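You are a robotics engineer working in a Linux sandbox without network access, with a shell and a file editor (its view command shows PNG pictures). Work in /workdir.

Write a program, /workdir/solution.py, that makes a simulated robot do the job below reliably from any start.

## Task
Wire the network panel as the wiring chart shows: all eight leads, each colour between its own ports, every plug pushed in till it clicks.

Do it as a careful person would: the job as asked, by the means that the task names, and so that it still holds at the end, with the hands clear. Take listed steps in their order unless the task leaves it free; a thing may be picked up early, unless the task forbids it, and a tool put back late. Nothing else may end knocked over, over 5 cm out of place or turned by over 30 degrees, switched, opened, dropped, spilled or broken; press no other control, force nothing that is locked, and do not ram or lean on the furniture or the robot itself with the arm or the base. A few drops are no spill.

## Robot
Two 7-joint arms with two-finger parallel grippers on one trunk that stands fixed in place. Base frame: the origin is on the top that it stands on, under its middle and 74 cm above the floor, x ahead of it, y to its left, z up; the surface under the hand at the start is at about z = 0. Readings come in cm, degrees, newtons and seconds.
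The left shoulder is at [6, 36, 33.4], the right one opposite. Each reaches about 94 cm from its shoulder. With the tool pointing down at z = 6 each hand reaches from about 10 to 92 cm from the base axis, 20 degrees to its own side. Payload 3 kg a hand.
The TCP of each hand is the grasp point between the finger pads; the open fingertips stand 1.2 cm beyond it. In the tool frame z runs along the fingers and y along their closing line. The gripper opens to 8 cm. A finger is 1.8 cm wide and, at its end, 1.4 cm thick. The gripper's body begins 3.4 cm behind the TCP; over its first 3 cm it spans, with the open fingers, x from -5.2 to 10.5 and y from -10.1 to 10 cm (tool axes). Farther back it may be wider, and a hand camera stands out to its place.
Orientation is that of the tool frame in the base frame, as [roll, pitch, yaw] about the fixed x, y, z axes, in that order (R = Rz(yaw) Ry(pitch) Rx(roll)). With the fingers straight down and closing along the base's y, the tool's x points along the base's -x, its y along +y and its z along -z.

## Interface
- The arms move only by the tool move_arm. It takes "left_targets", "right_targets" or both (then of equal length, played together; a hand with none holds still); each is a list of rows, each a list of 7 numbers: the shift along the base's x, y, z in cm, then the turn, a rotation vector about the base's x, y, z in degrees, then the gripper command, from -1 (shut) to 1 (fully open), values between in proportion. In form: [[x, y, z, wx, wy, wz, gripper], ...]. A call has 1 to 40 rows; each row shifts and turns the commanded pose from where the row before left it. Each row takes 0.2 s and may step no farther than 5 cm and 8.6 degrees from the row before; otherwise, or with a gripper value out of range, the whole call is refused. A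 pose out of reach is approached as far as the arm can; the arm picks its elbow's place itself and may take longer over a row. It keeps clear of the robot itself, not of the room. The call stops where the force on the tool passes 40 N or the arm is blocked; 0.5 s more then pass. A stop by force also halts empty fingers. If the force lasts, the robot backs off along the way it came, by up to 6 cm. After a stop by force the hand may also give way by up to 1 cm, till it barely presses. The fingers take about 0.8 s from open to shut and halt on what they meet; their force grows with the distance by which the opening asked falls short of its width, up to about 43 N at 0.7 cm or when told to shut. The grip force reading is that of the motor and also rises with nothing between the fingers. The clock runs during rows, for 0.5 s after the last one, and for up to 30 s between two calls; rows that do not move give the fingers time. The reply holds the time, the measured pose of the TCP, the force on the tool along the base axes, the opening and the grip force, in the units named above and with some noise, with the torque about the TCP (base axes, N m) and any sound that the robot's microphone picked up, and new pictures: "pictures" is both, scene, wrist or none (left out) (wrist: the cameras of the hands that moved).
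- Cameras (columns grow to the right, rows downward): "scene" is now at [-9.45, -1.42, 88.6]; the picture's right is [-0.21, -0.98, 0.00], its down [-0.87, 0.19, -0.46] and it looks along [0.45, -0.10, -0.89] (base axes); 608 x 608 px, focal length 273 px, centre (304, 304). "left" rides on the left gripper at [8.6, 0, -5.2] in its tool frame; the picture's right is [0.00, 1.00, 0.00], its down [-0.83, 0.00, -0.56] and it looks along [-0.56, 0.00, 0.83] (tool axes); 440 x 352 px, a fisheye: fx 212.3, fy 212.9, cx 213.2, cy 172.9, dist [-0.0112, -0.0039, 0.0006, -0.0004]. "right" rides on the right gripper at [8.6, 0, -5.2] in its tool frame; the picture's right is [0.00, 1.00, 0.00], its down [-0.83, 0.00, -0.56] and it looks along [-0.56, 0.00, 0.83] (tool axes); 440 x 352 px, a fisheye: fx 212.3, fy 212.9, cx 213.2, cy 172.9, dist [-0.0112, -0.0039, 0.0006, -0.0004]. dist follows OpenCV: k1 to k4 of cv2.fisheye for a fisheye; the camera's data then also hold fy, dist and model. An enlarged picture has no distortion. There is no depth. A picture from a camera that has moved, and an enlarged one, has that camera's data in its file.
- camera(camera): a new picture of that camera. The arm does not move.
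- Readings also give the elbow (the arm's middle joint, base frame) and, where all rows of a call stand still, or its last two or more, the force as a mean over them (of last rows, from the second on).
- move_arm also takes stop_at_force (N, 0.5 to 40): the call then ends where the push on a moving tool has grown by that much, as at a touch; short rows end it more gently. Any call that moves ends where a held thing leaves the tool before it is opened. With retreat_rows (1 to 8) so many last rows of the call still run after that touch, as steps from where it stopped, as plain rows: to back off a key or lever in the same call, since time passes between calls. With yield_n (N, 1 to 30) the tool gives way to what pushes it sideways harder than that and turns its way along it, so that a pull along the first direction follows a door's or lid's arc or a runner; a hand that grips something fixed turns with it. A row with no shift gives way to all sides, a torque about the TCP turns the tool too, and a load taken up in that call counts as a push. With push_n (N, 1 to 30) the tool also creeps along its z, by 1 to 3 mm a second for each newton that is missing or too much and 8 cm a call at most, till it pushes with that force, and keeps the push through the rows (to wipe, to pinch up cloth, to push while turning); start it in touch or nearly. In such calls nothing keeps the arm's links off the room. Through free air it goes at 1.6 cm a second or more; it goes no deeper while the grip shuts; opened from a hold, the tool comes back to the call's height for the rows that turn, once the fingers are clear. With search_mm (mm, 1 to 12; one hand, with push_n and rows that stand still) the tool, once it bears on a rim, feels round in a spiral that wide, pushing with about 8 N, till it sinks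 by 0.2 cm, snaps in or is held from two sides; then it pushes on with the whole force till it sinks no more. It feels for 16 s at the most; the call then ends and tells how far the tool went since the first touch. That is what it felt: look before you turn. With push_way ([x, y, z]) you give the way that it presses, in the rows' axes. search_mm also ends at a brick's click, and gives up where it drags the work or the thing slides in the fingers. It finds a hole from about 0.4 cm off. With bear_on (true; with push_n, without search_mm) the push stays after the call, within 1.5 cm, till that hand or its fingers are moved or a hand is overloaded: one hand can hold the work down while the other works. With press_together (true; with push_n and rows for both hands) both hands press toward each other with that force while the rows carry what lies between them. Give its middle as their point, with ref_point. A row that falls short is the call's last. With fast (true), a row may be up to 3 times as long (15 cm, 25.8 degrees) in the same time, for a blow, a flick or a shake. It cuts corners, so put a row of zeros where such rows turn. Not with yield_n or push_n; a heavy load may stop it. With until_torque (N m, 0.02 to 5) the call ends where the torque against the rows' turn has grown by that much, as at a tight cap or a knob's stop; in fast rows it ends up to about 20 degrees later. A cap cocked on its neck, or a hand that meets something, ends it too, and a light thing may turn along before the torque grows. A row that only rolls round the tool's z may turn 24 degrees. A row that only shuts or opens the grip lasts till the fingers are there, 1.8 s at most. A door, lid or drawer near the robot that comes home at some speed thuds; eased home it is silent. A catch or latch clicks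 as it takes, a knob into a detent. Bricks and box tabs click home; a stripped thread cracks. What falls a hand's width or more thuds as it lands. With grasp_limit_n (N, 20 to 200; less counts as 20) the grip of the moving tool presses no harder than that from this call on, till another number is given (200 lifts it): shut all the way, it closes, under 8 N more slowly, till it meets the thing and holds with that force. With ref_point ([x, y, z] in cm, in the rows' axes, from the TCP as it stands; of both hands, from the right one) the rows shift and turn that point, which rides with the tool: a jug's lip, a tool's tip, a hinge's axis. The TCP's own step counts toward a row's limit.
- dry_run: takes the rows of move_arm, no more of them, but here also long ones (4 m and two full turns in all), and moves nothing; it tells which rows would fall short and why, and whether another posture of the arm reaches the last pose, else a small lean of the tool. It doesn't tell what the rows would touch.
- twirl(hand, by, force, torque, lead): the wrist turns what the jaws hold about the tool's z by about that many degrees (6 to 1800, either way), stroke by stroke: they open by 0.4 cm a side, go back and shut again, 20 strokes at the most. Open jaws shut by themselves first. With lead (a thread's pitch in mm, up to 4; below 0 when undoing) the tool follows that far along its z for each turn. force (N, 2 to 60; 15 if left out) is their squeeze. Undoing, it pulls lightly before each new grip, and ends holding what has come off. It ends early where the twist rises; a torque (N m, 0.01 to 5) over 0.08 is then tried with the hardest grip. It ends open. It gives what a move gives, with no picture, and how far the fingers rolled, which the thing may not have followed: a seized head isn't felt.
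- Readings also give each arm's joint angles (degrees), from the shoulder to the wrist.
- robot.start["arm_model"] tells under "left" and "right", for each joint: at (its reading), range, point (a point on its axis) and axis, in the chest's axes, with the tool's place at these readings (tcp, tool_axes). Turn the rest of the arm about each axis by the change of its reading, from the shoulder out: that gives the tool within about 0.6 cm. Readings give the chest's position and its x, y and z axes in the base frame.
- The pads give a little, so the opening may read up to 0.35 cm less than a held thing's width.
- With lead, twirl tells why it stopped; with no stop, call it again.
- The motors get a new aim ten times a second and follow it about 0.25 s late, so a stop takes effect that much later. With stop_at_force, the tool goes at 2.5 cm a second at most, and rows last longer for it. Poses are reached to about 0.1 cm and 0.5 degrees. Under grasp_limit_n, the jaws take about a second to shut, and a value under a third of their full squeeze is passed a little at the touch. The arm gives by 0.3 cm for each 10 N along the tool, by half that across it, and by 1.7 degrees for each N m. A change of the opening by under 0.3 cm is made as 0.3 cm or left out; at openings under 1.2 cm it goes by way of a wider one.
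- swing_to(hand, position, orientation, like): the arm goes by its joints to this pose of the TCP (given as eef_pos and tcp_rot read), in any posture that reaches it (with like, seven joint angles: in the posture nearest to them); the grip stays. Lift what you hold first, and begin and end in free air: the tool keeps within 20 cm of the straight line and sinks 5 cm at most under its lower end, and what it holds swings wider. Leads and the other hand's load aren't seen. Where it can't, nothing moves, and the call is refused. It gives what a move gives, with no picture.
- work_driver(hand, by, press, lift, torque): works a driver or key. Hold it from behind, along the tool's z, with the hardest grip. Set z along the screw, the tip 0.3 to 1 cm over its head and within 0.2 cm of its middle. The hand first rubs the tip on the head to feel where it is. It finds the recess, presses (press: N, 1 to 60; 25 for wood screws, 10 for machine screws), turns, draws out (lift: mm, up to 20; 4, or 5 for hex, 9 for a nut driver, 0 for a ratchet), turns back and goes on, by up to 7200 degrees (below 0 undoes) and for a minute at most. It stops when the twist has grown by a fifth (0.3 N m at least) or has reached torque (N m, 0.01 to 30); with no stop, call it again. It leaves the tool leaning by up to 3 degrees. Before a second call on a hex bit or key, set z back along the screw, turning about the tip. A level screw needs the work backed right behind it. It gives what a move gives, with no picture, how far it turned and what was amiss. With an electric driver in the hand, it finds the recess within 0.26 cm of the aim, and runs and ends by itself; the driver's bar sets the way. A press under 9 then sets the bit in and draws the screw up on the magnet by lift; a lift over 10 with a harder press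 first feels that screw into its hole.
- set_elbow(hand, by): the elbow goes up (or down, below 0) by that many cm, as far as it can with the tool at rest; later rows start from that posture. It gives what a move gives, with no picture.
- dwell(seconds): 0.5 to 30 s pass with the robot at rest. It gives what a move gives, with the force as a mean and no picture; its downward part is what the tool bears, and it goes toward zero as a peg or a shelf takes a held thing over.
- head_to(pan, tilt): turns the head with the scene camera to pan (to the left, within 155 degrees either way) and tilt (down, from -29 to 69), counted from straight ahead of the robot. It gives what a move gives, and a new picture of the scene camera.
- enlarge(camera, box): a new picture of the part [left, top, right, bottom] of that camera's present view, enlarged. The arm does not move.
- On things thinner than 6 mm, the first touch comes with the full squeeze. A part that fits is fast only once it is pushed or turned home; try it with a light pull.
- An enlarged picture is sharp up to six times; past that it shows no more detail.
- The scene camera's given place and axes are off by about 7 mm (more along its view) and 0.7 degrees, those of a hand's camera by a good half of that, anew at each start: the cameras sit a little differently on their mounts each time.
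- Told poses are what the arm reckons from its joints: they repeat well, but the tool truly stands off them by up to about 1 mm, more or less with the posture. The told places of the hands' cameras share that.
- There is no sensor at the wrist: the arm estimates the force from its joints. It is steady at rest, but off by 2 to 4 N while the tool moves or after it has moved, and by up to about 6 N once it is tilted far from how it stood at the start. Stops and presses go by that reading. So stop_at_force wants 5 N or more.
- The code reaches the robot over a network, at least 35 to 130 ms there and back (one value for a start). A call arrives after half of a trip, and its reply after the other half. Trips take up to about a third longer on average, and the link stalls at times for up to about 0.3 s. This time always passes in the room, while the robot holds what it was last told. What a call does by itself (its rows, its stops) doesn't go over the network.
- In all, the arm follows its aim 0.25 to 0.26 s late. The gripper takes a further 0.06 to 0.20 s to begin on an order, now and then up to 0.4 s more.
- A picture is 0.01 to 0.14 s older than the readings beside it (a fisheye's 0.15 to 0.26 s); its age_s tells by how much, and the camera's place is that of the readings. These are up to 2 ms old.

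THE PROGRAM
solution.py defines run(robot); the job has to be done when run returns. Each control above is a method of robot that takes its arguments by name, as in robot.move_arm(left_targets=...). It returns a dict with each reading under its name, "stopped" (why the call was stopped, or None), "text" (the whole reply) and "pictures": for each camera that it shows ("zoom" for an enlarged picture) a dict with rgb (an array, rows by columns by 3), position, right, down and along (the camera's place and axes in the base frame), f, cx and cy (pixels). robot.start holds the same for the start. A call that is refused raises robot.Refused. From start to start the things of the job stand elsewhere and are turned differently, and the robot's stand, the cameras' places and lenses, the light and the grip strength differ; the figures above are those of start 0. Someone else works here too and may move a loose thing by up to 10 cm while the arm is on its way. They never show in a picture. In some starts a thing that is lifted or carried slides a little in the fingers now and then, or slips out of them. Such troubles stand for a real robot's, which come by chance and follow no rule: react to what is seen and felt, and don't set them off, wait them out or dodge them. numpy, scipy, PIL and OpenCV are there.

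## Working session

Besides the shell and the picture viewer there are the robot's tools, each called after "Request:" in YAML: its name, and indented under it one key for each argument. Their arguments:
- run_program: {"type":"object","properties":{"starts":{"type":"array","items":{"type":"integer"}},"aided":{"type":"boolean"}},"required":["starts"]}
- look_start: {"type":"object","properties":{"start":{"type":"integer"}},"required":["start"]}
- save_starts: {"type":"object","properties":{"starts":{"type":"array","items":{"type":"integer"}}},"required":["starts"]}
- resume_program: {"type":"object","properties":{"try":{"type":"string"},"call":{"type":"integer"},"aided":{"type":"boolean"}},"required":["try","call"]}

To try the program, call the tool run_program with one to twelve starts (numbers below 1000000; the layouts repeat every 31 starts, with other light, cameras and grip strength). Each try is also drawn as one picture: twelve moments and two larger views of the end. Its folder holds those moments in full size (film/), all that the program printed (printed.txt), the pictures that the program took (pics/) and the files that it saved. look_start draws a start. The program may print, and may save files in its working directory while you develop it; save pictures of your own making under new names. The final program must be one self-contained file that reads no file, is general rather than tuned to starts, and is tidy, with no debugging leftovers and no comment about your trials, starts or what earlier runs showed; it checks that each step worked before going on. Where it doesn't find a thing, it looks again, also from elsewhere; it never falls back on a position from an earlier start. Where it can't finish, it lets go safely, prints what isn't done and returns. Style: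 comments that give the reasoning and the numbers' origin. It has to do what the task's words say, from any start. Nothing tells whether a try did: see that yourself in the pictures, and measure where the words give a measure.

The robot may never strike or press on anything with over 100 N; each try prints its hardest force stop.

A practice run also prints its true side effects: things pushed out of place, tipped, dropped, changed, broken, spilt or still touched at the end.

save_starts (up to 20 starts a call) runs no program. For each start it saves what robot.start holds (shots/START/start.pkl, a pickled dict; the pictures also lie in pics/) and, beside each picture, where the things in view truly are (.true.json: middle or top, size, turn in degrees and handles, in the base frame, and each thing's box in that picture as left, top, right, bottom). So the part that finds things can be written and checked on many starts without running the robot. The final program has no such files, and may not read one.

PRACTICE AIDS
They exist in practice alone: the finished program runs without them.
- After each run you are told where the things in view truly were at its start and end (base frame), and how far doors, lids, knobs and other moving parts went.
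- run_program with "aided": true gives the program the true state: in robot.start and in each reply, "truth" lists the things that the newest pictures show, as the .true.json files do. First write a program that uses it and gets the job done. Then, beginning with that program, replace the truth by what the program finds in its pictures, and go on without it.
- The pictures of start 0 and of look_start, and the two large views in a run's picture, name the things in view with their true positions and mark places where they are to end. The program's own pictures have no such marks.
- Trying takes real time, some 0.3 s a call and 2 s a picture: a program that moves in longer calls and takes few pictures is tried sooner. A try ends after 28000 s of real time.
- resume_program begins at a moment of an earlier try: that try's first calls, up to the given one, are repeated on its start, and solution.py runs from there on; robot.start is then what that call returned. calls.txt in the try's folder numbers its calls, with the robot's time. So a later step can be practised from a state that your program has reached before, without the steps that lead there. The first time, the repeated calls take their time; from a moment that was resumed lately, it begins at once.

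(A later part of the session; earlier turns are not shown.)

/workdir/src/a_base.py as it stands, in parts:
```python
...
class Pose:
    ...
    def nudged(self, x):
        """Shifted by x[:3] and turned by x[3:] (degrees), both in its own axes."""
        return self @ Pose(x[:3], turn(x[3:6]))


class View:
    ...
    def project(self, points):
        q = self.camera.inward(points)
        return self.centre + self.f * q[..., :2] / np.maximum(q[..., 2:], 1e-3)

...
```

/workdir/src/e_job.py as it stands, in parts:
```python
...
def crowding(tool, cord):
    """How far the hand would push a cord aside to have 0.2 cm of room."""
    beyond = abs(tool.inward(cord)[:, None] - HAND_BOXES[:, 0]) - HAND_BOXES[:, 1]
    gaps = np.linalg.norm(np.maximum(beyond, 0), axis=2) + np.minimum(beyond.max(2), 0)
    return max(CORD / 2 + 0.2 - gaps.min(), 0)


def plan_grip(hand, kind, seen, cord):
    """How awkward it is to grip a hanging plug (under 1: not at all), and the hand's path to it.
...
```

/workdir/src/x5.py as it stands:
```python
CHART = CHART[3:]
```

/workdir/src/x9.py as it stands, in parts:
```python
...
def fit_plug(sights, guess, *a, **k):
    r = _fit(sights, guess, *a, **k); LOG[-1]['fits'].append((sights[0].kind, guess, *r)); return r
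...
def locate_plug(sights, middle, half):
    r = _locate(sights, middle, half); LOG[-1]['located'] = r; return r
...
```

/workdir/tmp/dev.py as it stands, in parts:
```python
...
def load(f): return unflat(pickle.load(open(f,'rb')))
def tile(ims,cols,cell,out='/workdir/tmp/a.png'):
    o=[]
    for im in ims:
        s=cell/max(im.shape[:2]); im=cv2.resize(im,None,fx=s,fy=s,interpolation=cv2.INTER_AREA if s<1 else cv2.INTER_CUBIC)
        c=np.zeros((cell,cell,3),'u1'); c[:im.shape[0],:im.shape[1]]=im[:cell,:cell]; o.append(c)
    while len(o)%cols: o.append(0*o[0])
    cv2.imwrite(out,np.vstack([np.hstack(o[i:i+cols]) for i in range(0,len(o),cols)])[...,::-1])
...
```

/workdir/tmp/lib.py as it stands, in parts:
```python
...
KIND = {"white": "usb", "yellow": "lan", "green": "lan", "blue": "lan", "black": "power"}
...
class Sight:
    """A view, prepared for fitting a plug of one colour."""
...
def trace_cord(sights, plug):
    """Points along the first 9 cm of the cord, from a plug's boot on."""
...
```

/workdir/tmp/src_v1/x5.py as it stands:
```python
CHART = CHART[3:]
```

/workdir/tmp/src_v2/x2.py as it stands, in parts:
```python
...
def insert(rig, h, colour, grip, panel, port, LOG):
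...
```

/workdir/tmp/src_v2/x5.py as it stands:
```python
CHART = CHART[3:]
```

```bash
    def spots(self, view, kind, middle, half, per_cm):
        """Plugs of the lead's colour (with no kind: stretches of its cord) on the free table around a point."""
        frame = Pose([*middle[:2], self.table + (0.6 if kind else 0.25)], np.eye(3))
        grid = level_grid(frame, (-half - 3, half + 3), (-half - 3, half + 3), per_cm)
        # A place counts where neither it nor the line of sight to it meets the panel or the chart.
        toward = (view.camera.p - grid) / (view.camera.p[2] - grid[..., 2:])
        free = np.all([self.ground(grid + height * toward, 0.5) <= height for height in (0, 2.5, 6, 12, 24)], axis=0)
        inner = (abs(grid - frame.p).max(2) < half) & (abs(grid[..., 1] - self.bare[1].p[1]) < 58)  # the table is 130 wide
        return lying_spots(view, self.colour, kind, grid, free & inner & view.holds(view.project(grid), 25))

    def from_above(self, spot, kind, lean):
        """The hand's pose that grips at a spot. Beside a plug the fingertips stay over any cord that lies there."""
        a = np.radians(abs(lean))
        gap = 0.45 if kind and not lean else 0.2
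        return Pose([*spot.p[:2], self.table + gap + 1.2 * np.cos(a) + 0.9 * np.sin(a)], tool_frame(heading_of(spot.R[:, 0]), lean))

    def approach(self, hand, tool):
        above = raised(leaning(tool, 0), TRAVEL)
        return [halfway(hand, self.rig.aim[hand], above), above, raised(tool, 10)]

    def way_to(self, spot, kind):
        """A hand that can grip at this spot, and its lean there; or None."""
        if any(np.linalg.norm(spot.p[:2] - place) < 1.5 for place in self.failed):
            return None
        for hand in sorted(HANDS, key=lambda h: -SIDE[h] * (spot.p[1] - self.panel[h].p[1])):
            for lean in (0, -25, 25):  # upright, the hand reaches neither near its shoulder nor near the chart
                tool = self.from_above(spot, kind, lean)
                if (-15 < wrist_turn(hand, tool) < 285 and self.is_clear(tool, 1.0)
                        and self.rig.reaches({hand: self.approach(hand, tool) + [tool]})):
                    return hand, lean
        return None

    def grip_lying(self, spot, kind, hand, lean):
        """Looks again from close by, where a lead that was moved meanwhile is missed, and grips."""
        rig = self.rig
        self.failed.append(spot.p[:2])  # until it has worked
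        rig.opening[hand] = gripped_width(kind) + 1.2 if kind else 1.8
        self.go({hand: self.approach(hand, self.from_above(spot, kind, lean))})
        view, period = rig.look(hand, spot.p, 7), 360 if kind else 180

        def turned(other):
            return wrap(heading_of(other.R[:, 0]) - heading_of(spot.R[:, 0]), period)
        found = [(score - 0.05 * np.linalg.norm(other.p - spot.p), other)
                 for score, _, other in self.spots(view, kind, spot.p, 3.5, 10) if score > 0.5 and abs(turned(other)) < 50]
        if not found:
            raise Trouble("it does not lie where it seemed to")
        closer = max(found, key=lambda f: f[0])[1]
        tool = self.from_above(Pose(closer.p, about_z(turned(closer)) @ spot.R), kind, lean)
        if not self.is_clear(tool, 0.5):
            raise Trouble("there is no room to grip it")
        self.go({hand: [raised(tool, 9), raised(tool, 4.2)]})
        rig.move({hand: [tool]}, step=1.5, stop_at_force=10)
        if rig.pose(hand).p[2] > tool.p[2] + 1.3:  # any less, and the lead may lie as high, on another
            raise Trouble("the fingers came down on something")
        width = rig.grip(hand, 0)
        held = kind and min((k for k in PLUGS if k.startswith(kind)), key=lambda k: abs(gripped_width(k) - width))
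        if not (abs(gripped_width(held) - width) < 0.2 if kind else is_cord(width)):
            raise Trouble(f"the fingers closed to {width} cm")
        self.holds[hand] = Hold(held, width, level=lean)
        self.failed.clear()

    def pick(self):
        """Grips a plug of the lead or, where none can be gripped, its cord."""
        rig, kind, panel = self.rig, KIND[self.colour], self.panel["left"]
        self.park(HANDS)
        middles = [np.array([40, panel.p[1] + 35 * side, 0]) for side in (1, -1)]
        views = [(rig.look("scene", middle, 29), middle) for middle in middles]
        plugs = [found for view, middle in views for found in self.spots(view, kind, middle, 30, 6)]
        least = max([0.5] + [0.7 * score for score, _, _ in plugs])

        def plug_merit(found):
            # By preference a plug with room beside it; the far one, from which the lead peels
            # off toward the robot; and one on the left, which clears the ground under the stage.
            score, crowded, spot = found
            return score - 0.6 * crowded + 0.008 * spot.p[0] + 0.003 * spot.p[1]
        plugs = [spot for score, _, spot in sorted(plugs, key=plug_merit, reverse=True) if score >= least]
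        for spot in plugs:
            way = self.way_to(spot, kind)
            if way:
                return self.grip_lying(spot, kind, *way)

        def cord_merit(found):  # a clear stretch close to a plug is surest to belong to the loose lead
            score, crowded, spot = found
            return score - crowded - 0.03 * min([15] + [abs(np.linalg.norm(spot.p - plug.p) - 7) for plug in plugs])
        cords = [found for view, middle in views for found in self.spots(view, None, middle, 30, 6)]
        for _, _, spot in sorted(cords, key=cord_merit, reverse=True)[:12]:
            for either_way in (spot, spot.nudged([0, 0, 0, 0, 0, 180])):
                way = self.way_to(either_way, None)
                if way:
                    return self.grip_lying(either_way, None, *way)
        self.failed.clear()
        raise Trouble("no part of the lead lies where it can be gripped")

    def lift(self, hand):
        """Lifts the lead till it hangs free."""
        rig, hold = self.rig, self.holds[hand]
        now = rig.pose(hand)
        top = raised(leaning(now, 12 if hold.grip or now.p[2] > 8 else 0), CARRY)
        paths = [[raised(now, 8), raised(now, 20), top]]
        if hold.grip is None and now.p[2] < 8:
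            # With the plug's tip turned up, a lead that lies across this one slides off it.
            # Drawn back as it rises, it peels off the table instead of dragging over the others.
            tipped = leaning(now, max(hold.level - 35, -35))
            paths = [[raised(now, 5), raised(pose, 13).shifted(2 * back), raised(pose, 30).shifted(6 * back), top.shifted(8 * back)]
                     for back in (-camera_side(now) * (hold.kind is not None), 0) for pose in (tipped, now)] + paths
        path = next((path for path in paths if rig.reaches({hand: path})), paths[-1])
        if not rig.move({hand: path}, gently=True) and rig.reply["stopped"]:
            raise Trouble(rig.reply["stopped"])
        if rig.is_contorted(hand) or not rig.is_at(hand, path[-1]):
            rig.swing(hand, raised(PARK[hand], CARRY))

    def lay_out(self, hand):
        """Lays the held lead down beside the panel, moving ahead as it sinks so that the cord trails behind."""
        rig, s = self.rig, SIDE[hand]
        R = tool_frame(10 * s, max(self.holds[hand].level, -45))
        places = [Pose([x, self.panel[hand].p[1] + s * v, self.table + 3.2], R) for x in (54, 47) for v in (28, 32, 36, 40)]
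        end = self.random.choice([place for place in places if self.is_clear(place, 2)] or places[-1:])
        start = Pose([36, end.p[1], TRAVEL], tool_frame(10 * s))
        self.lift(hand)
        self.go({hand: [halfway(hand, rig.aim[hand], raised(start, CARRY)), raised(start, 36), start]}, gently=True)
        self.go({hand: [end]}, step=2.5)
        del self.holds[hand]
        rig.grip(hand, 3)

    # ------------------------------------------------------------ changing hands

    def set_stage(self, jitter):
        """Leads change hands left of the panel, where one that falls lands on the table; the right arm reaches y = 31."""
        corner = self.chart.outward([0, CHART_HALF_WIDTH, 0])
        self.stage = np.array([min(45, corner[0] + 1), min(self.panel["left"].p[1] + 35, 31), self.table])
        self.stage += jitter * self.random.uniform([-3, -2, 0], [0.5, 1, 2.5])

    def staged(self, hand, outward, height, lean, swing=0):
        """A pose at the stage, that far out on the hand's own side, with its camera facing outward."""
        heading = 90 * SIDE[hand] + swing
        return Pose(self.stage + about_z(heading) @ [outward, 0, height], tool_frame(heading, lean))

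    def dangling(self, hand, twist=0):
        """The pose from which the lead's free plug hangs over the stage, twisted by that much.

        The cord arches out of the held plug and hangs 5 to 7 cm beside it. Half of the twist comes from swinging
        round the stage and half from spinning the held plug, which keeps the hand out of the other's way."""
        hold = self.holds[hand]
        outward, drop, lean = (5.2, 20.8, -8) if hold.grip else (6.5, 24, max(15 + hold.level, 0))
        held_axis = turn([0, 90 + hold.level, 0])[:, 2]
        return self.staged(hand, outward, HANG[OTHER[hand]] + drop, lean, twist / 2).nudged([0, 0, 0, *held_axis * twist / 2])

    def twisting(self, hand, before, after):
        return [self.dangling(hand, twist) for twist in np.linspace(before, after, 2 + abs(after - before) // 30)]

    def dangle(self, holder, twist):
        """Lets the lead hang over the stage, and brings the other hand near."""
        rig, hand = self.rig, OTHER[holder]
        paths = {holder: self.twisting(holder, 0, twist)}
        rig.opening[hand] = 8
        if np.linalg.norm((rig.pose(hand).p - self.stage)[:2]) > 16:
            ready = self.staged(hand, 17, 30, 15)
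            paths[hand] = [halfway(hand, rig.aim[hand], ready), ready]
            if not rig.is_at(holder, paths[holder][0], 15, 80) or rig.is_contorted(holder):
                self.lift(holder)
                high = leaning(paths[holder][0], 12).shifted((17 - HANG[hand]) * UP)
                paths[holder][:0] = [halfway(holder, rig.aim[holder], high), high]
        self.go(paths, gently=True)

    def see_hanging(self, hand):
        """The frame of the plug that hangs over the stage, and the course of its cord."""
        rig, kind = self.rig, KIND[self.colour]
        middle, last = self.stage + (HANG[hand] + 3) * UP, None
        for again in range(3):
            rig.call("dwell", seconds=2)  # the views agree only once the plug has stopped swinging
            sights = []
            for swing, lean in STATIONS[hand]:
                R = tool_frame(90 * SIDE[hand] + swing + again * self.random.uniform(-3, 3), lean)
                station = rig.aimed_at(hand, self.stage + (HANG[hand] + 5) * UP, 24, R)  # any closer, the hand meets the cord
                rig.move({hand: [station]})
                sights.append(Sight(rig.look(hand, middle + 2 * UP, 10), self.colour, kind))
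            located, score = locate_plug(sights, middle, (7, 7, 6))
            fits = [fit_plug(sights, located.nudged([0, 0, 0, 0, 0, twist]), [1, 1, 1, 15, 15, 30])
                    for twist in ((0,) if kind == "power" else range(0, 180, 30))]
            plug, quality = max(fits, key=lambda fit: fit[1])
            # A plug at rest fits to 0.6 or more, a swinging one to about 0.35; against a poor background it fits less.
            steady = last is not None and np.linalg.norm(plug.p - last.p) < 0.25
            if score > 0.35 and quality > (0.3 if steady else 0.52):
                return plug, trace_cord(sights, plug)
            middle, last = (located.p + 2 * UP if score > 0.35 else middle + 4 * UP), plug
        raise Trouble("no plug was seen hanging still")

    def best_twist(self, hand, plug, cord, twist):
        """The twist of the lead at which its plug is best to be gripped; a change has to be worth another look."""
        def cost(other):
            turned = Pose(cord[-1], about_z(other - twist)) @ Pose(-cord[-1], np.eye(3))
            awkward, _ = plan_grip(hand, self.seats[hand][0], turned @ plug, turned.outward(cord))
            return awkward + 0.6 * (other != twist) + abs(other - twist) / 200 + abs(other) / 300
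        for other in sorted(range(-100, 101, 10), key=cost):
            if other == twist or self.rig.reaches({OTHER[hand]: self.twisting(OTHER[hand], twist, other)}):
                return other

    def take_hanging(self, hand):
        """Lets the other hand dangle the lead over the stage, and grips the plug that hangs down."""
        rig, holder, kind = self.rig, OTHER[hand], self.seats[hand][0]
        # The two plugs of a lead at rest face the same way.
        twist = 90 * SIDE[holder] * ((self.holds[holder].kind == "lan across") != (kind == "lan across"))
        self.dangle(holder, twist)
        plug, cord = self.see_hanging(hand)
        for _ in range(2):
            before, twist = twist, self.best_twist(hand, plug, cord, twist)
            if twist == before:
                break
            self.go({holder: self.twisting(holder, before, twist)}, step=2, gently=True)
            plug, cord = self.see_hanging(hand)
        _, path = plan_grip(hand, kind, plug, cord)
        rise = HANG[hand] - 3 - path[-1].outward(HAND_POINTS)[:, 2].min()
        if rise > 0.3:  # at a tilted plug the hand reaches far below it
            self.go({holder: [rig.aim[holder].shifted(rise * UP)] * 8}, step=1, gently=True)
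            path = [pose.shifted(rise * UP) for pose in path]
        self.go({hand: path[:1]})
        self.go({hand: path[1:] + path[-1:]}, step=1.7)
        width = rig.grip(hand, 0)
        if abs(width - gripped_width(kind)) > 0.12:
            rig.grip(hand, 8)
            self.go({hand: path[1::-1]}, step=3)
            raise Trouble(f"the fingers closed to {width} cm")
        self.holds[hand] = Hold(kind, width, GRIP)
        self.go({hand: [path[-1].shifted(2 * UP), self.staged(hand, 7, 26, 20)],
                 holder: [rig.aim[holder].shifted([0, SIDE[holder], -2]), self.staged(holder, 7, 26, 20)]})
        self.check_grip(hand, 0.68)

    def check_grip(self, hand, least):
        """Measures how the plug sits in the fingers, where it may have slid; returns how well it was seen."""
        hold, tool = self.holds[hand], self.rig.pose(hand)
        view = self.rig.look(hand, (tool @ GRIP).outward([0, 0, -1.1]), 3.4)
        plug, quality = fit_held(view, hold.kind, tool @ GRIP)  # about 0.8; under 0.65 where the plug has swivelled
        hold.grip = tool.inverse() @ plug
        off_axis, _, behind = hold.grip.inward([0, 0, 0])
        # The fingertips, 1.5 cm below the TCP, must stay over the panel till the plug is home.
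        # Held by its very end or edge, a plug swivels in the fingers under the push.
        if quality < least or not 1.6 < -behind < 2.85 or not -0.4 < off_axis < (0.75 if hold.kind == "power" else 0.95):
            hold.fit_to_plug = False
            raise Trouble("the plug sits badly in the fingers")
        return quality

    def hand_over(self, hand):
        """Leaves the lead to the other hand, letting go where the plug has hardly any way to fall."""
        rig, holder = self.rig, OTHER[hand]
        self.go({hand: [raised(rig.pose(hand), 24), self.staged(hand, 7, 26, 20), self.staged(hand, 4, HANG[hand] + 4, 40)],
                 holder: [raised(rig.pose(holder), 24), self.staged(holder, 7, 26, 20), self.dangling(holder)]})
        del self.holds[hand]
        rig.grip(hand, 8)
        self.go({hand: [self.staged(hand, 13, HANG[hand] + 8, 35)]})

    # ------------------------------------------------------------ plugging in

    def choose_seat(self, hand, port):
        """How the hand is to hold its plug, and its heading at the port. Close to the chart it turns outward."""
        kind, s = PORTS[port][2], SIDE[hand]
        ways = {"usb": [(kind, 0)], "lan": [(kind, 0), ("lan across", 90 * s)], "power": [(kind, 0), (kind, 55 * s)]}
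        ways, frame = ways[kind][:2 if PORTS[port][0] else 1], port_frame(self.panel[hand], port)
        return next((way for way in ways if self.is_clear(frame @ Pose(np.zeros(3), tool_frame(way[1])) @ GRIP.inverse(), 1.0)), ways[-1])

    def seat(self, hand):
        """The frame of the hand's plug when it is home."""
        return port_frame(self.panel[hand], self.ports[hand]) @ Pose(np.zeros(3), tool_frame(self.seats[hand][1]))

    def over_port(self, hand, height, tilt=0):
        """The hand's pose that has its plug's tip that high over the port, tilted about the tip."""
        hold = self.holds[hand]
        tip = Pose([0, 0, PLUGS[hold.kind][1][2]], np.eye(3))
        return self.seat(hand).nudged([0, 0, -height, 0, tilt, 0]) @ tip.inverse() @ hold.grip.inverse()

    def depth(self, hand):
        return self.over_port(hand, 0).p[2] - self.rig.pose(hand).p[2]

    def escorted(self, hand, path, before):
        """Both hands' paths, as one goes to its port and the other, with the lead's other end, waits 15 cm off.

        `before` gives the waiting hand's earlier poses from its last. The cord's 26 cm allow it to stay over the arches."""
        other, panel, port = OTHER[hand], self.panel[hand], self.seat(hand).p
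        for u, v, heading in ((0, 15, 90), (6, 14.5, 90), (0, 16, 45), (6, 15, 45)):
            wait = Pose(port + panel.R @ [u, v * SIDE[other], OVER_CORDS + 3], panel.R @ tool_frame(heading * SIDE[other], 20))
            paths = {hand: path, other: before(wait) + [wait]}
            if self.rig.reaches(paths):
                break
        return paths

    def carry_to_port(self, hand):
        hover = self.over_port(hand, 4)
        high = Pose(hover.p + 13 * UP, tool_frame(90 * SIDE[hand], 20))
        self.go(self.escorted(hand, [high, self.over_port(hand, OVER_CORDS + 1), hover],
                              lambda wait: [wait.shifted(7 * UP), wait.shifted(2 * UP)]))

    def aim_at_port(self, hand):
        """Corrects the panel's frame by where the hand's camera sees the port: a pull on a lead can shift the panel."""
        panel, port = self.panel[hand], self.seat(hand).p
        view = self.rig.look(hand, port, 3.5)
        pixel = find_port(view, panel, self.ports[hand], 1.0)
        if pixel is not None:
            ray = view.ray(pixel)
            self.panel[hand] = panel.shifted(view.camera.p + ray * (port[2] - view.camera.p[2]) / ray[2] - port)
        elif self.follow_panel() and np.linalg.norm(self.seat(hand).p - port) > 0.5:
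            raise Trouble("the panel has moved")

    def plug_in(self, hand):
        rig, length = self.rig, PLUGS[self.holds[hand].kind][1][2]
        quality, depths = 0, {}
        # A plug jams when it leans by over 2 degrees, and its lean in the fingers is what the camera sees least
        # well. The closer the tilt that is tried comes to the right one, the deeper the plug gets.
        for _ in range(6):
            deepest = max(depths, key=depths.get, default=0)
            tilt = min((t for t in range(-9, 10, 3) if t not in depths), key=lambda t: (abs(t - deepest), abs(t)))
            quality = self.check_grip(hand, max(quality - 0.12, 0.66))
            self.aim_at_port(hand)
            self.go({hand: [self.over_port(hand, 1.2, tilt), self.over_port(hand, 0.25, tilt)]}, step=1.5)
            snaps = rig.heard("snap")
            rig.press(hand, -UP, 20, 8, yield_n=3)  # yielding, the tip follows the port's chamfer
            if rig.heard("snap") == snaps and self.depth(hand) < 0.4:
                rig.press(hand, -UP, 20, 4, search_mm=4)
            if rig.heard("snap") == snaps and self.depth(hand) > 0.2:
                rig.press(hand, -UP, 28, 8, yield_n=3)
            depths[tilt] = self.depth(hand)
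            if rig.heard("snap") > snaps and depths[tilt] > length - 0.5:
                self.seated.add(self.ports[hand])
                return self.let_go(hand)
            self.go({hand: [rig.pose(hand).shifted(2 * UP), self.over_port(hand, 4)]}, step=1.2)
        self.holds[hand].fit_to_plug = False
        raise Trouble(f"the plug did not click into {self.ports[hand]}")

    def let_go(self, hand):
        self.rig.grip(hand, self.holds.pop(hand).width + 0.7)  # the next plug may stand 3.4 cm away
        self.park([hand])

    def unplug(self, hand):
        """Takes the plugged-in end out again, so that the lead can hang and its other end be gripped anew."""
        rig, other, kind = self.rig, OTHER[hand], self.seats[hand][0]
        tool = self.seat(hand) @ GRIP.inverse()
        self.park([h for h in HANDS if h not in self.holds])
        rig.opening[hand] = gripped_width(kind) + 0.9
        above = raised(backed(tool, 9), TRAVEL)
        path = [PARK[hand], halfway(hand, PARK[hand], above), above, backed(tool, 9), backed(tool, 3)]
        up = raised(rig.pose(other), TOP + OVER_CORDS + 3)
        self.go(self.escorted(hand, path, lambda wait: [up]) if other in self.holds else {hand: path})
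        self.go({hand: [tool]}, step=1)
        width = rig.grip(hand, 0)
        self.seated.discard(self.ports[hand])
        if abs(width - gripped_width(kind)) > 0.2:
            raise Trouble(f"there is no plug in {self.ports[hand]}")
        self.holds[hand], self.pops = Hold(kind, width, GRIP), self.pops + 1
        self.go({hand: [tool.shifted(3 * UP)]}, step=0.7)

    # ------------------------------------------------------------ one lead, and all

    def next_step(self):
        to_plug = [hand for hand in HANDS if self.ports[hand] not in self.seated]
        unfit = [hand for hand, hold in self.holds.items() if not hold.fit_to_plug]
        if len(to_plug) == 1:
            hand = to_plug[0]
            if hand in self.holds and hand not in unfit:
                high = self.over_port(hand, OVER_CORDS)
                self.go({hand: [raised(self.rig.pose(hand), high.p[2]), high, self.over_port(hand, 4)]}, step=3)
                self.plug_in(hand)
            else:
                self.unplug(OTHER[hand])
        elif len(self.holds) == 2 and unfit:
            self.hand_over(min(unfit, key=lambda h: self.holds[h].kind is not None))
        elif len(self.holds) == 2:
            # Front ports come first, and of two in a row the outer: there the arm has least room to wait.
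            hand = min(HANDS, key=lambda h: (PORTS[self.ports[h]][0], -abs(PORTS[self.ports[h]][1])))
            self.carry_to_port(hand)
            self.plug_in(hand)
        elif self.holds:
            (holder, hold), = self.holds.items()
            if hold.kind:
                self.take_hanging(OTHER[holder])
            else:
                self.lay_out(holder)
        else:
            self.pick()

    def recover(self, trouble):
        """After trouble: notes what has slipped out of the fingers, and clears away the hands that hold nothing."""
        rig = self.rig
        print(f"{self.colour} lead: {trouble}")
        rig.call("dwell", seconds=0.8)  # for the fingers to shut
        for hand, hold in list(self.holds.items()):
            if is_cord(rig.width(hand)):
                self.holds[hand] = Hold(None, rig.width(hand), level=0)
            elif abs(rig.width(hand) - hold.width) > 0.35:
                del self.holds[hand]
        empty = [hand for hand in HANDS if hand not in self.holds]
        for hand in empty:
            if rig.opening[hand] == 0:
                rig.grip(hand, rig.width(hand) + 1.3)
        self.park(empty)
        self.follow_panel()
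        self.set_stage(jitter=1)

    def put_down(self):
        """Empties the hands without letting the lead fall."""
        if self.seated.intersection(self.ports.values()):
            for hand in list(self.holds):
                self.let_go(hand)
        if len(self.holds) == 2:
            self.hand_over(min(HANDS, key=lambda h: self.holds[h].fit_to_plug))
        for hand in list(self.holds):
            self.park([OTHER[hand]])
            self.lay_out(hand)

    def give_up(self):
        """Empties the hands in any case: if the lead cannot be laid out, it is lowered where it is."""
        try:
            self.put_down()
        except Trouble as trouble:
            self.recover(trouble)
        if self.holds:
            poses = {hand: self.rig.pose(hand) for hand in self.holds}
            drop = min(pose.p[2] - 5 - self.ground(pose.p, 10) for pose in poses.values())
            self.rig.move({hand: [pose.shifted(-max(drop, 0) * UP)] for hand, pose in poses.items()}, stop_at_force=10)
        for hand in list(self.holds):
            self.let_go(hand)

    def has_time(self):
        return self.rig.reply["clock"] < MOST_SECONDS

    def wire(self, colour, *ports):
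        """Plugs in both ends of a lead, or gives up; the hands end empty."""
        self.colour, self.failed = colour, []
        self.ports = dict(zip(HANDS, sorted(ports, key=lambda name: -PORTS[name][1])))
        self.seats = {hand: self.choose_seat(hand, self.ports[hand]) for hand in HANDS}
        self.set_stage(jitter=0)
        troubles = in_a_row = 0
        while not self.seated.issuperset(ports) and troubles < MOST_TROUBLES and self.has_time():
            try:
                if self.holds and in_a_row >= 3:  # better begun afresh
                    self.put_down()
                else:
                    self.next_step()
                in_a_row = 0
            except Trouble as trouble:
                troubles, in_a_row = troubles + 1, in_a_row + 1
                self.recover(trouble)
        self.give_up()

    def wire_all(self):
        rounds = dict.fromkeys(CHART, 0)
        while self.has_time():
            to_do = [lead for lead in CHART if not self.seated.issuperset(lead[1:]) and rounds[lead] < MOST_ROUNDS]
            if not to_do:
                break
            rounds[to_do[0]] += 1
            self.wire(*to_do[0])
            self.inspect()


def run(robot):
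    job = Wiring(robot)
    try:
        job.survey()
        job.wire_all()
    except Trouble as trouble:
        print(trouble)
    missing = [name for name in PORTS if name not in job.seated]
    print("not plugged in: " + ", ".join(missing) if missing else "all eight leads are plugged in")
EOF
sed -i 's/^        crowded = clutter/        crowded = clutter/' src/d_table.py
python - <<'EOF'
s=open('/workdir/src/x9.py').read()
a=s.index("_reaches = Rig.reaches"); b=s.index("_move = Rig.move")
s=s[:a]+'''_reaches = Rig.reaches
def reaches(self, paths):
    ok = _reaches(self, paths)
    if not ok and sys._getframe(1).f_code.co_name != 'way_to': P('no reach', sys._getframe(1).f_code.co_name, {h: p[-1].p.round(0).tolist() for h, p in paths.items()})
    return ok
Rig.reaches = reaches
'''+s[b:]
s=s.replace("self.reply[h+'_joint angles'])\n    return ok","np.round(self.reply['left_joint angles']).astype(int), np.round(self.reply['right_joint angles']).astype(int))\n    return ok")
s=s.replace("for h, p in paths.items(): P('short', h,","for h, p in paths.items(): P('short', sys._getframe(2 if sys._getframe(1).f_code.co_name == 'go' else 1).f_code.co_name, h,")
s=s.replace("    if control == 'swing_to': P('swing', a['hand'])\n","    if control == 'swing_to': P('swing', a['hand'], was, np.round(r[a['hand'] + '_joint angles']).astype(int))\n")
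s=s.replace("    self.n = getattr(self, 'n', 0) + 1;","    was = np.round(self.reply[a['hand'] + '_joint angles']).astype(int) if 'hand' in a else 0\n    self.n = getattr(self, 'n', 0) + 1;")
s=s.replace("    if r['stopped'] and 'sank'","    if control != 'dry_run' and r['stopped'] and 'sank'")
s=s.replace("    _press(self, hand, way, force, rows, **o); j = JOB[0]\n    e = j.seats[hand][1].inverse()","    n = self.heard('snap'); _press(self, hand, way, force, rows, **o); j = JOB[0]\n    e = j.seat(hand).inverse()")
s=s.replace("'SNAP' if self.heard('snap') else ''","'SNAP' if self.heard('snap') > n else ''")
s=s.replace(", 'stage', s.stage.round(1)))","))")
s=s.replace("P('==', p, h, r[0], round(heading_of(r[1].R[:,0]))))","P('==', p, h, *r))")
a=s.index("def hang(s, r, h):"); b=s.index("_held = fit_held")
s=s[:a]+'''_locate = locate_plug
def locate_plug(sights, middle, half):
    r = _locate(sights, middle, half); LOG[-1]['located'] = r; return r
_see = Wiring.see_hanging
def see_hanging(self, h):
    n = len(LOG)
    try:
        r = _see(self, h); LOG[-1]['cord'] = r[1]; LOG[-1]['plug'] = r[0]; LOG[-1]['want'] = self.seats[h][0]; d = descr(r[0].shifted(-self.stage)); return r
    except Trouble: d = 'none'; raise
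    finally: P(' hang', h, d, [(round(e['located'][1], 2), round(max(f[3] for f in e['fits']), 2)) for e in LOG[n:] if e['fits']], [round(f[3], 2) for f in LOG[-1]['fits']])
Wiring.see_hanging = see_hanging
def bt(s, r, h, plug, cord, twist):
    c, path = plan_grip(h, s.seats[h][0], plug, cord); t = path[-1]
    P(' twist', twist, '>', r, f"cost {c:.1f} roll {np.degrees(np.arcsin(t.R[:,1] @ plug.R[:,2])):.0f} entry {(path[1].p - t.p) @ t.R[:,1]:.0f} crowd {crowding(path[1], cord):.1f} {crowding(t, cord):.1f}")
wrapm('best_twist', bt)
_aim = Wiring.aim_at_port
def aim_at_port(self, h):
    p = self.panel[h]; _aim(self, h); P('  port', p.inward(self.panel[h].p)[:2].round(2) if LOG[-1]['name'] != 'scene' else 'unseen')
Wiring.aim_at_port = aim_at_port
def insp(s, r):
    p = s.bare[1]; q = s.panel['left']; P(' panel', p.inward(q.p)[:2].round(2), round(turn_between(p.R, q.R)[2], 1), 'chart', p.inward(s.chart.p)[:2].round(1))
wrapm('inspect', insp)
'''+s[b:]
a=s.index("def shut(self, hand):"); b=s.index("_recover = Wiring.recover")
s=s[:a]+'''_grip = Rig.grip
def grip(self, hand, opening):
    me = sys._getframe(1).f_code.co_name == 'take_hanging' and opening == 0
    if me and EXTRA: self.look(hand, (self.pose(hand) @ GRIP).outward([0,0,-1.1]), 5)
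    w = _grip(self, hand, opening)
    if me: P('  shut', w)
    return w
Rig.grip = grip
'''+s[b:]
s=s.replace("def recover(self):\n    self.rig.look('scene', [35, 5, 5], 45); _recover(self);","def recover(self, t):\n    self.rig.look('scene', [35, 5, 5], 45); _recover(self, t);")
s=s.replace(", posture=j.rig.posture","")
s=s.replace("EXTRA = False","EXTRA = True\nMOST_SECONDS = 1300")
open('/workdir/src/x9.py','w').write(s)
EOF
./mk; python -c "
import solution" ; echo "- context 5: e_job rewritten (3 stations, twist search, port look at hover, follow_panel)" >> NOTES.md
```

```text
(no output)
```

```bash
cd /workdir && cat > tmp/t26.py <<'EOF'
import sys,time; sys.path.insert(0,'/workdir/tmp')
from dev import *
np.set_printoptions(suppress=True,precision=1)
ims=[]
for run in ('021_start33','021_start38'):
    D=load(f'/workdir/runs/{run}/log.pkl'); L=D['log']; st=D['state']['stage']
    idx=[i for i,e in enumerate(L) if e['tag']=='watch' and e['fits'] and 'side' in e]
    for i in idx[:40:3]:
        e=L[i]; kind=KIND[e['colour']]; t=time.time()
        S_=[Sight(x['view'],e['colour'],kind) for x in (L[i-1],e)]
        loc,sc=locate_plug(S_,st+[0,0,16],(7,7,6)); t1=time.time()
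        fits=[fit_plug(S_,loc.nudged([0,0,0,0,0,tw]),[1,1,1,15,15,30]) for tw in ((0,) if kind=='power' else range(0,180,30))]
        p,q=max(fits,key=lambda f:f[1]); t2=time.time(); cord=trace_cord(S_,p)
        c,path=plan_grip(e['name'],kind,p,cord); t3=time.time(); old=max(e['fits'],key=lambda f:f[3]); T=path[-1]
        print(e['n'],e['colour'],e['name'],f"sc {sc:.2f} q {q:.2f}/{old[3]:.2f} d{np.linalg.norm(p.p-old[2].p):.2f} cost {c:.1f} roll {np.degrees(np.arcsin(T.R[:,1]@p.R[:,2])):.0f} side {e['side']} crowd {crowding(path[1],cord):.1f} {crowding(T,cord):.1f} t {t1-t:.1f} {t2-t1:.1f} {t3-t2:.2f}")
        im=e['view'].rgb.copy()
        for c in e['view'].project(cord): cv2.circle(im,(int(c[0]),int(c[1])),3,(255,0,255),-1)
        ims.append(im)
tile(ims[:18],6,300)
EOF
python tmp/t26.py
```

```text
45 white right sc 0.86 q 0.81/0.81 d0.00 cost 0.5 roll -16 side 1 crowd 0.0 0.5 t 0.2 0.1 0.01
146 white left sc 0.70 q 0.61/0.61 d0.02 cost 0.0 roll 0 side 1 crowd 0.0 0.0 t 0.1 0.1 0.01
251 yellow right sc 0.90 q 0.66/0.66 d0.00 cost 0.4 roll -16 side 1 crowd 0.0 0.3 t 0.1 0.1 0.01
317 blue right sc 0.89 q 0.54/0.58 d0.21 cost 0.4 roll -12 side 1 crowd 0.0 0.5 t 0.1 0.1 0.01
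432 black left sc 0.54 q 0.21/0.48 d1.64 cost 0.1 roll 4 side -1 crowd 0.0 0.3 t 0.1 0.0 0.01
679 black left sc 0.54 q 0.28/0.44 d0.69 cost 0.6 roll -16 side 1 crowd 0.1 0.1 t 0.1 0.0 0.01
821 black right sc 0.56 q 0.35/0.30 d0.02 cost 0.3 roll -4 side 1 crowd 0.0 0.0 t 0.1 0.0 0.01
909 black left sc 0.52 q 0.25/0.31 d0.68 cost 1.0 roll 20 side 1 crowd 0.2 0.2 t 0.1 0.0 0.01
1067 black left sc 0.55 q 0.23/0.51 d1.97 cost 1.6 roll 4 side 1 crowd 0.6 0.7 t 0.1 0.0 0.01
1202 black left sc 0.53 q 0.22/0.34 d0.47 cost 0.7 roll -4 side -1 crowd 0.2 0.6 t 0.1 0.0 0.02
1341 black right sc 0.51 q 0.27/0.32 d2.18 cost 0.5 roll 16 side 1 crowd 0.0 0.3 t 0.1 0.0 0.02
1435 black right sc 0.60 q 0.36/0.38 d0.92 cost 0.6 roll 16 side 1 crowd 0.0 0.0 t 0.1 0.0 0.01
45 white right sc 0.88 q 0.81/0.82 d0.00 cost 0.4 roll -16 side 1 crowd 0.0 0.4 t 0.1 0.1 0.01
134 white right sc 0.80 q 0.62/0.35 d0.50 cost 1.7 roll -16 side 1 crowd 0.0 0.0 t 0.1 0.1 0.01
240 white left sc 0.74 q 0.71/0.70 d0.01 cost 0.0 roll 0 side 1 crowd 0.0 0.0 t 0.1 0.1 0.02
317 white left sc 0.66 q 0.81/0.79 d0.05 cost 12.5 roll -0 side 1 crowd 0.0 0.0 t 0.1 0.1 0.02
441 green left sc 0.90 q 0.62/0.57 d0.02 cost 0.4 roll 16 side -1 crowd 0.0 0.3 t 0.1 0.1 0.02
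578 yellow right sc 0.91 q 0.77/0.77 d0.00 cost 47.6 roll 20 side -1 crowd 2.2 2.6 t 0.1 0.1 0.01
670 yellow right sc 0.92 q 0.55/0.44 d0.04 cost 31.3 roll 0 side 1 crowd 0.0 0.0 t 0.1 0.1 0.02
751 yellow right sc 0.89 q 0.62/0.34 d0.18 cost 38.4 roll -20 side 1 crowd 0.8 0.8 t 0.1 0.1 0.02
819 yellow right sc 0.88 q 0.66/0.45 d0.22 cost 35.3 roll 20 side 1 crowd 1.5 1.9 t 0.1 0.1 0.01
893 yellow right sc 0.86 q 0.62/0.63 d0.03 cost 37.4 roll -0 side 1 crowd 0.0 0.0 t 0.1 0.1 0.01
987 blue right sc 0.90 q 0.57/0.55 d0.01 cost 32.9 roll -8 side -1 crowd 0.0 0.0 t 0.1 0.1 0.02
1049 blue right sc 0.92 q 0.56/0.53 d0.14 cost 22.1 roll 8 side 1 crowd 0.5 0.5 t 0.1 0.1 0.01
1136 black left sc 0.51 q 0.36/0.35 d0.11 cost 0.2 roll 8 side -1 crowd 0.0 0.3 t 0.1 0.0 0.02
1227 black right sc 0.53 q 0.44/0.47 d0.05 cost 0.3 roll 12 side 1 crowd 0.0 0.4 t 0.1 0.0 0.01
```

View /workdir/tmp/a.png

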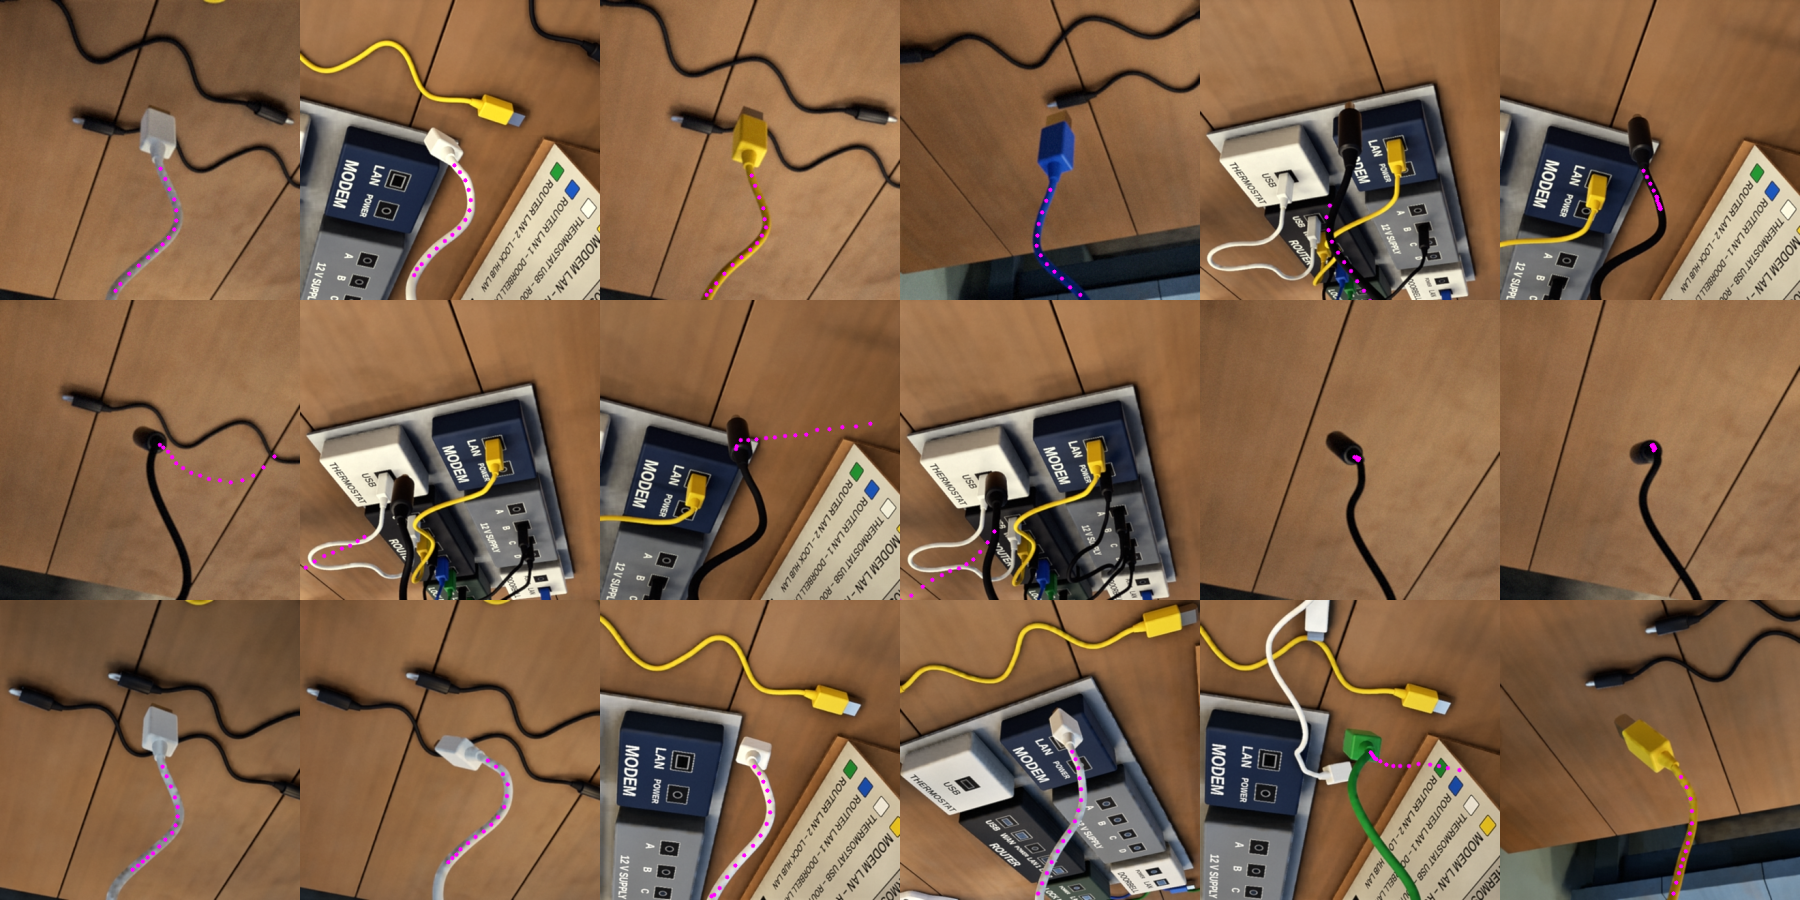

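```bash
cd /workdir && printf 'CHART = CHART[3:6]\nMOST_SECONDS = 420\n' > src/x5.py && ./mk src/x5.py
```

```text
(no output)
```

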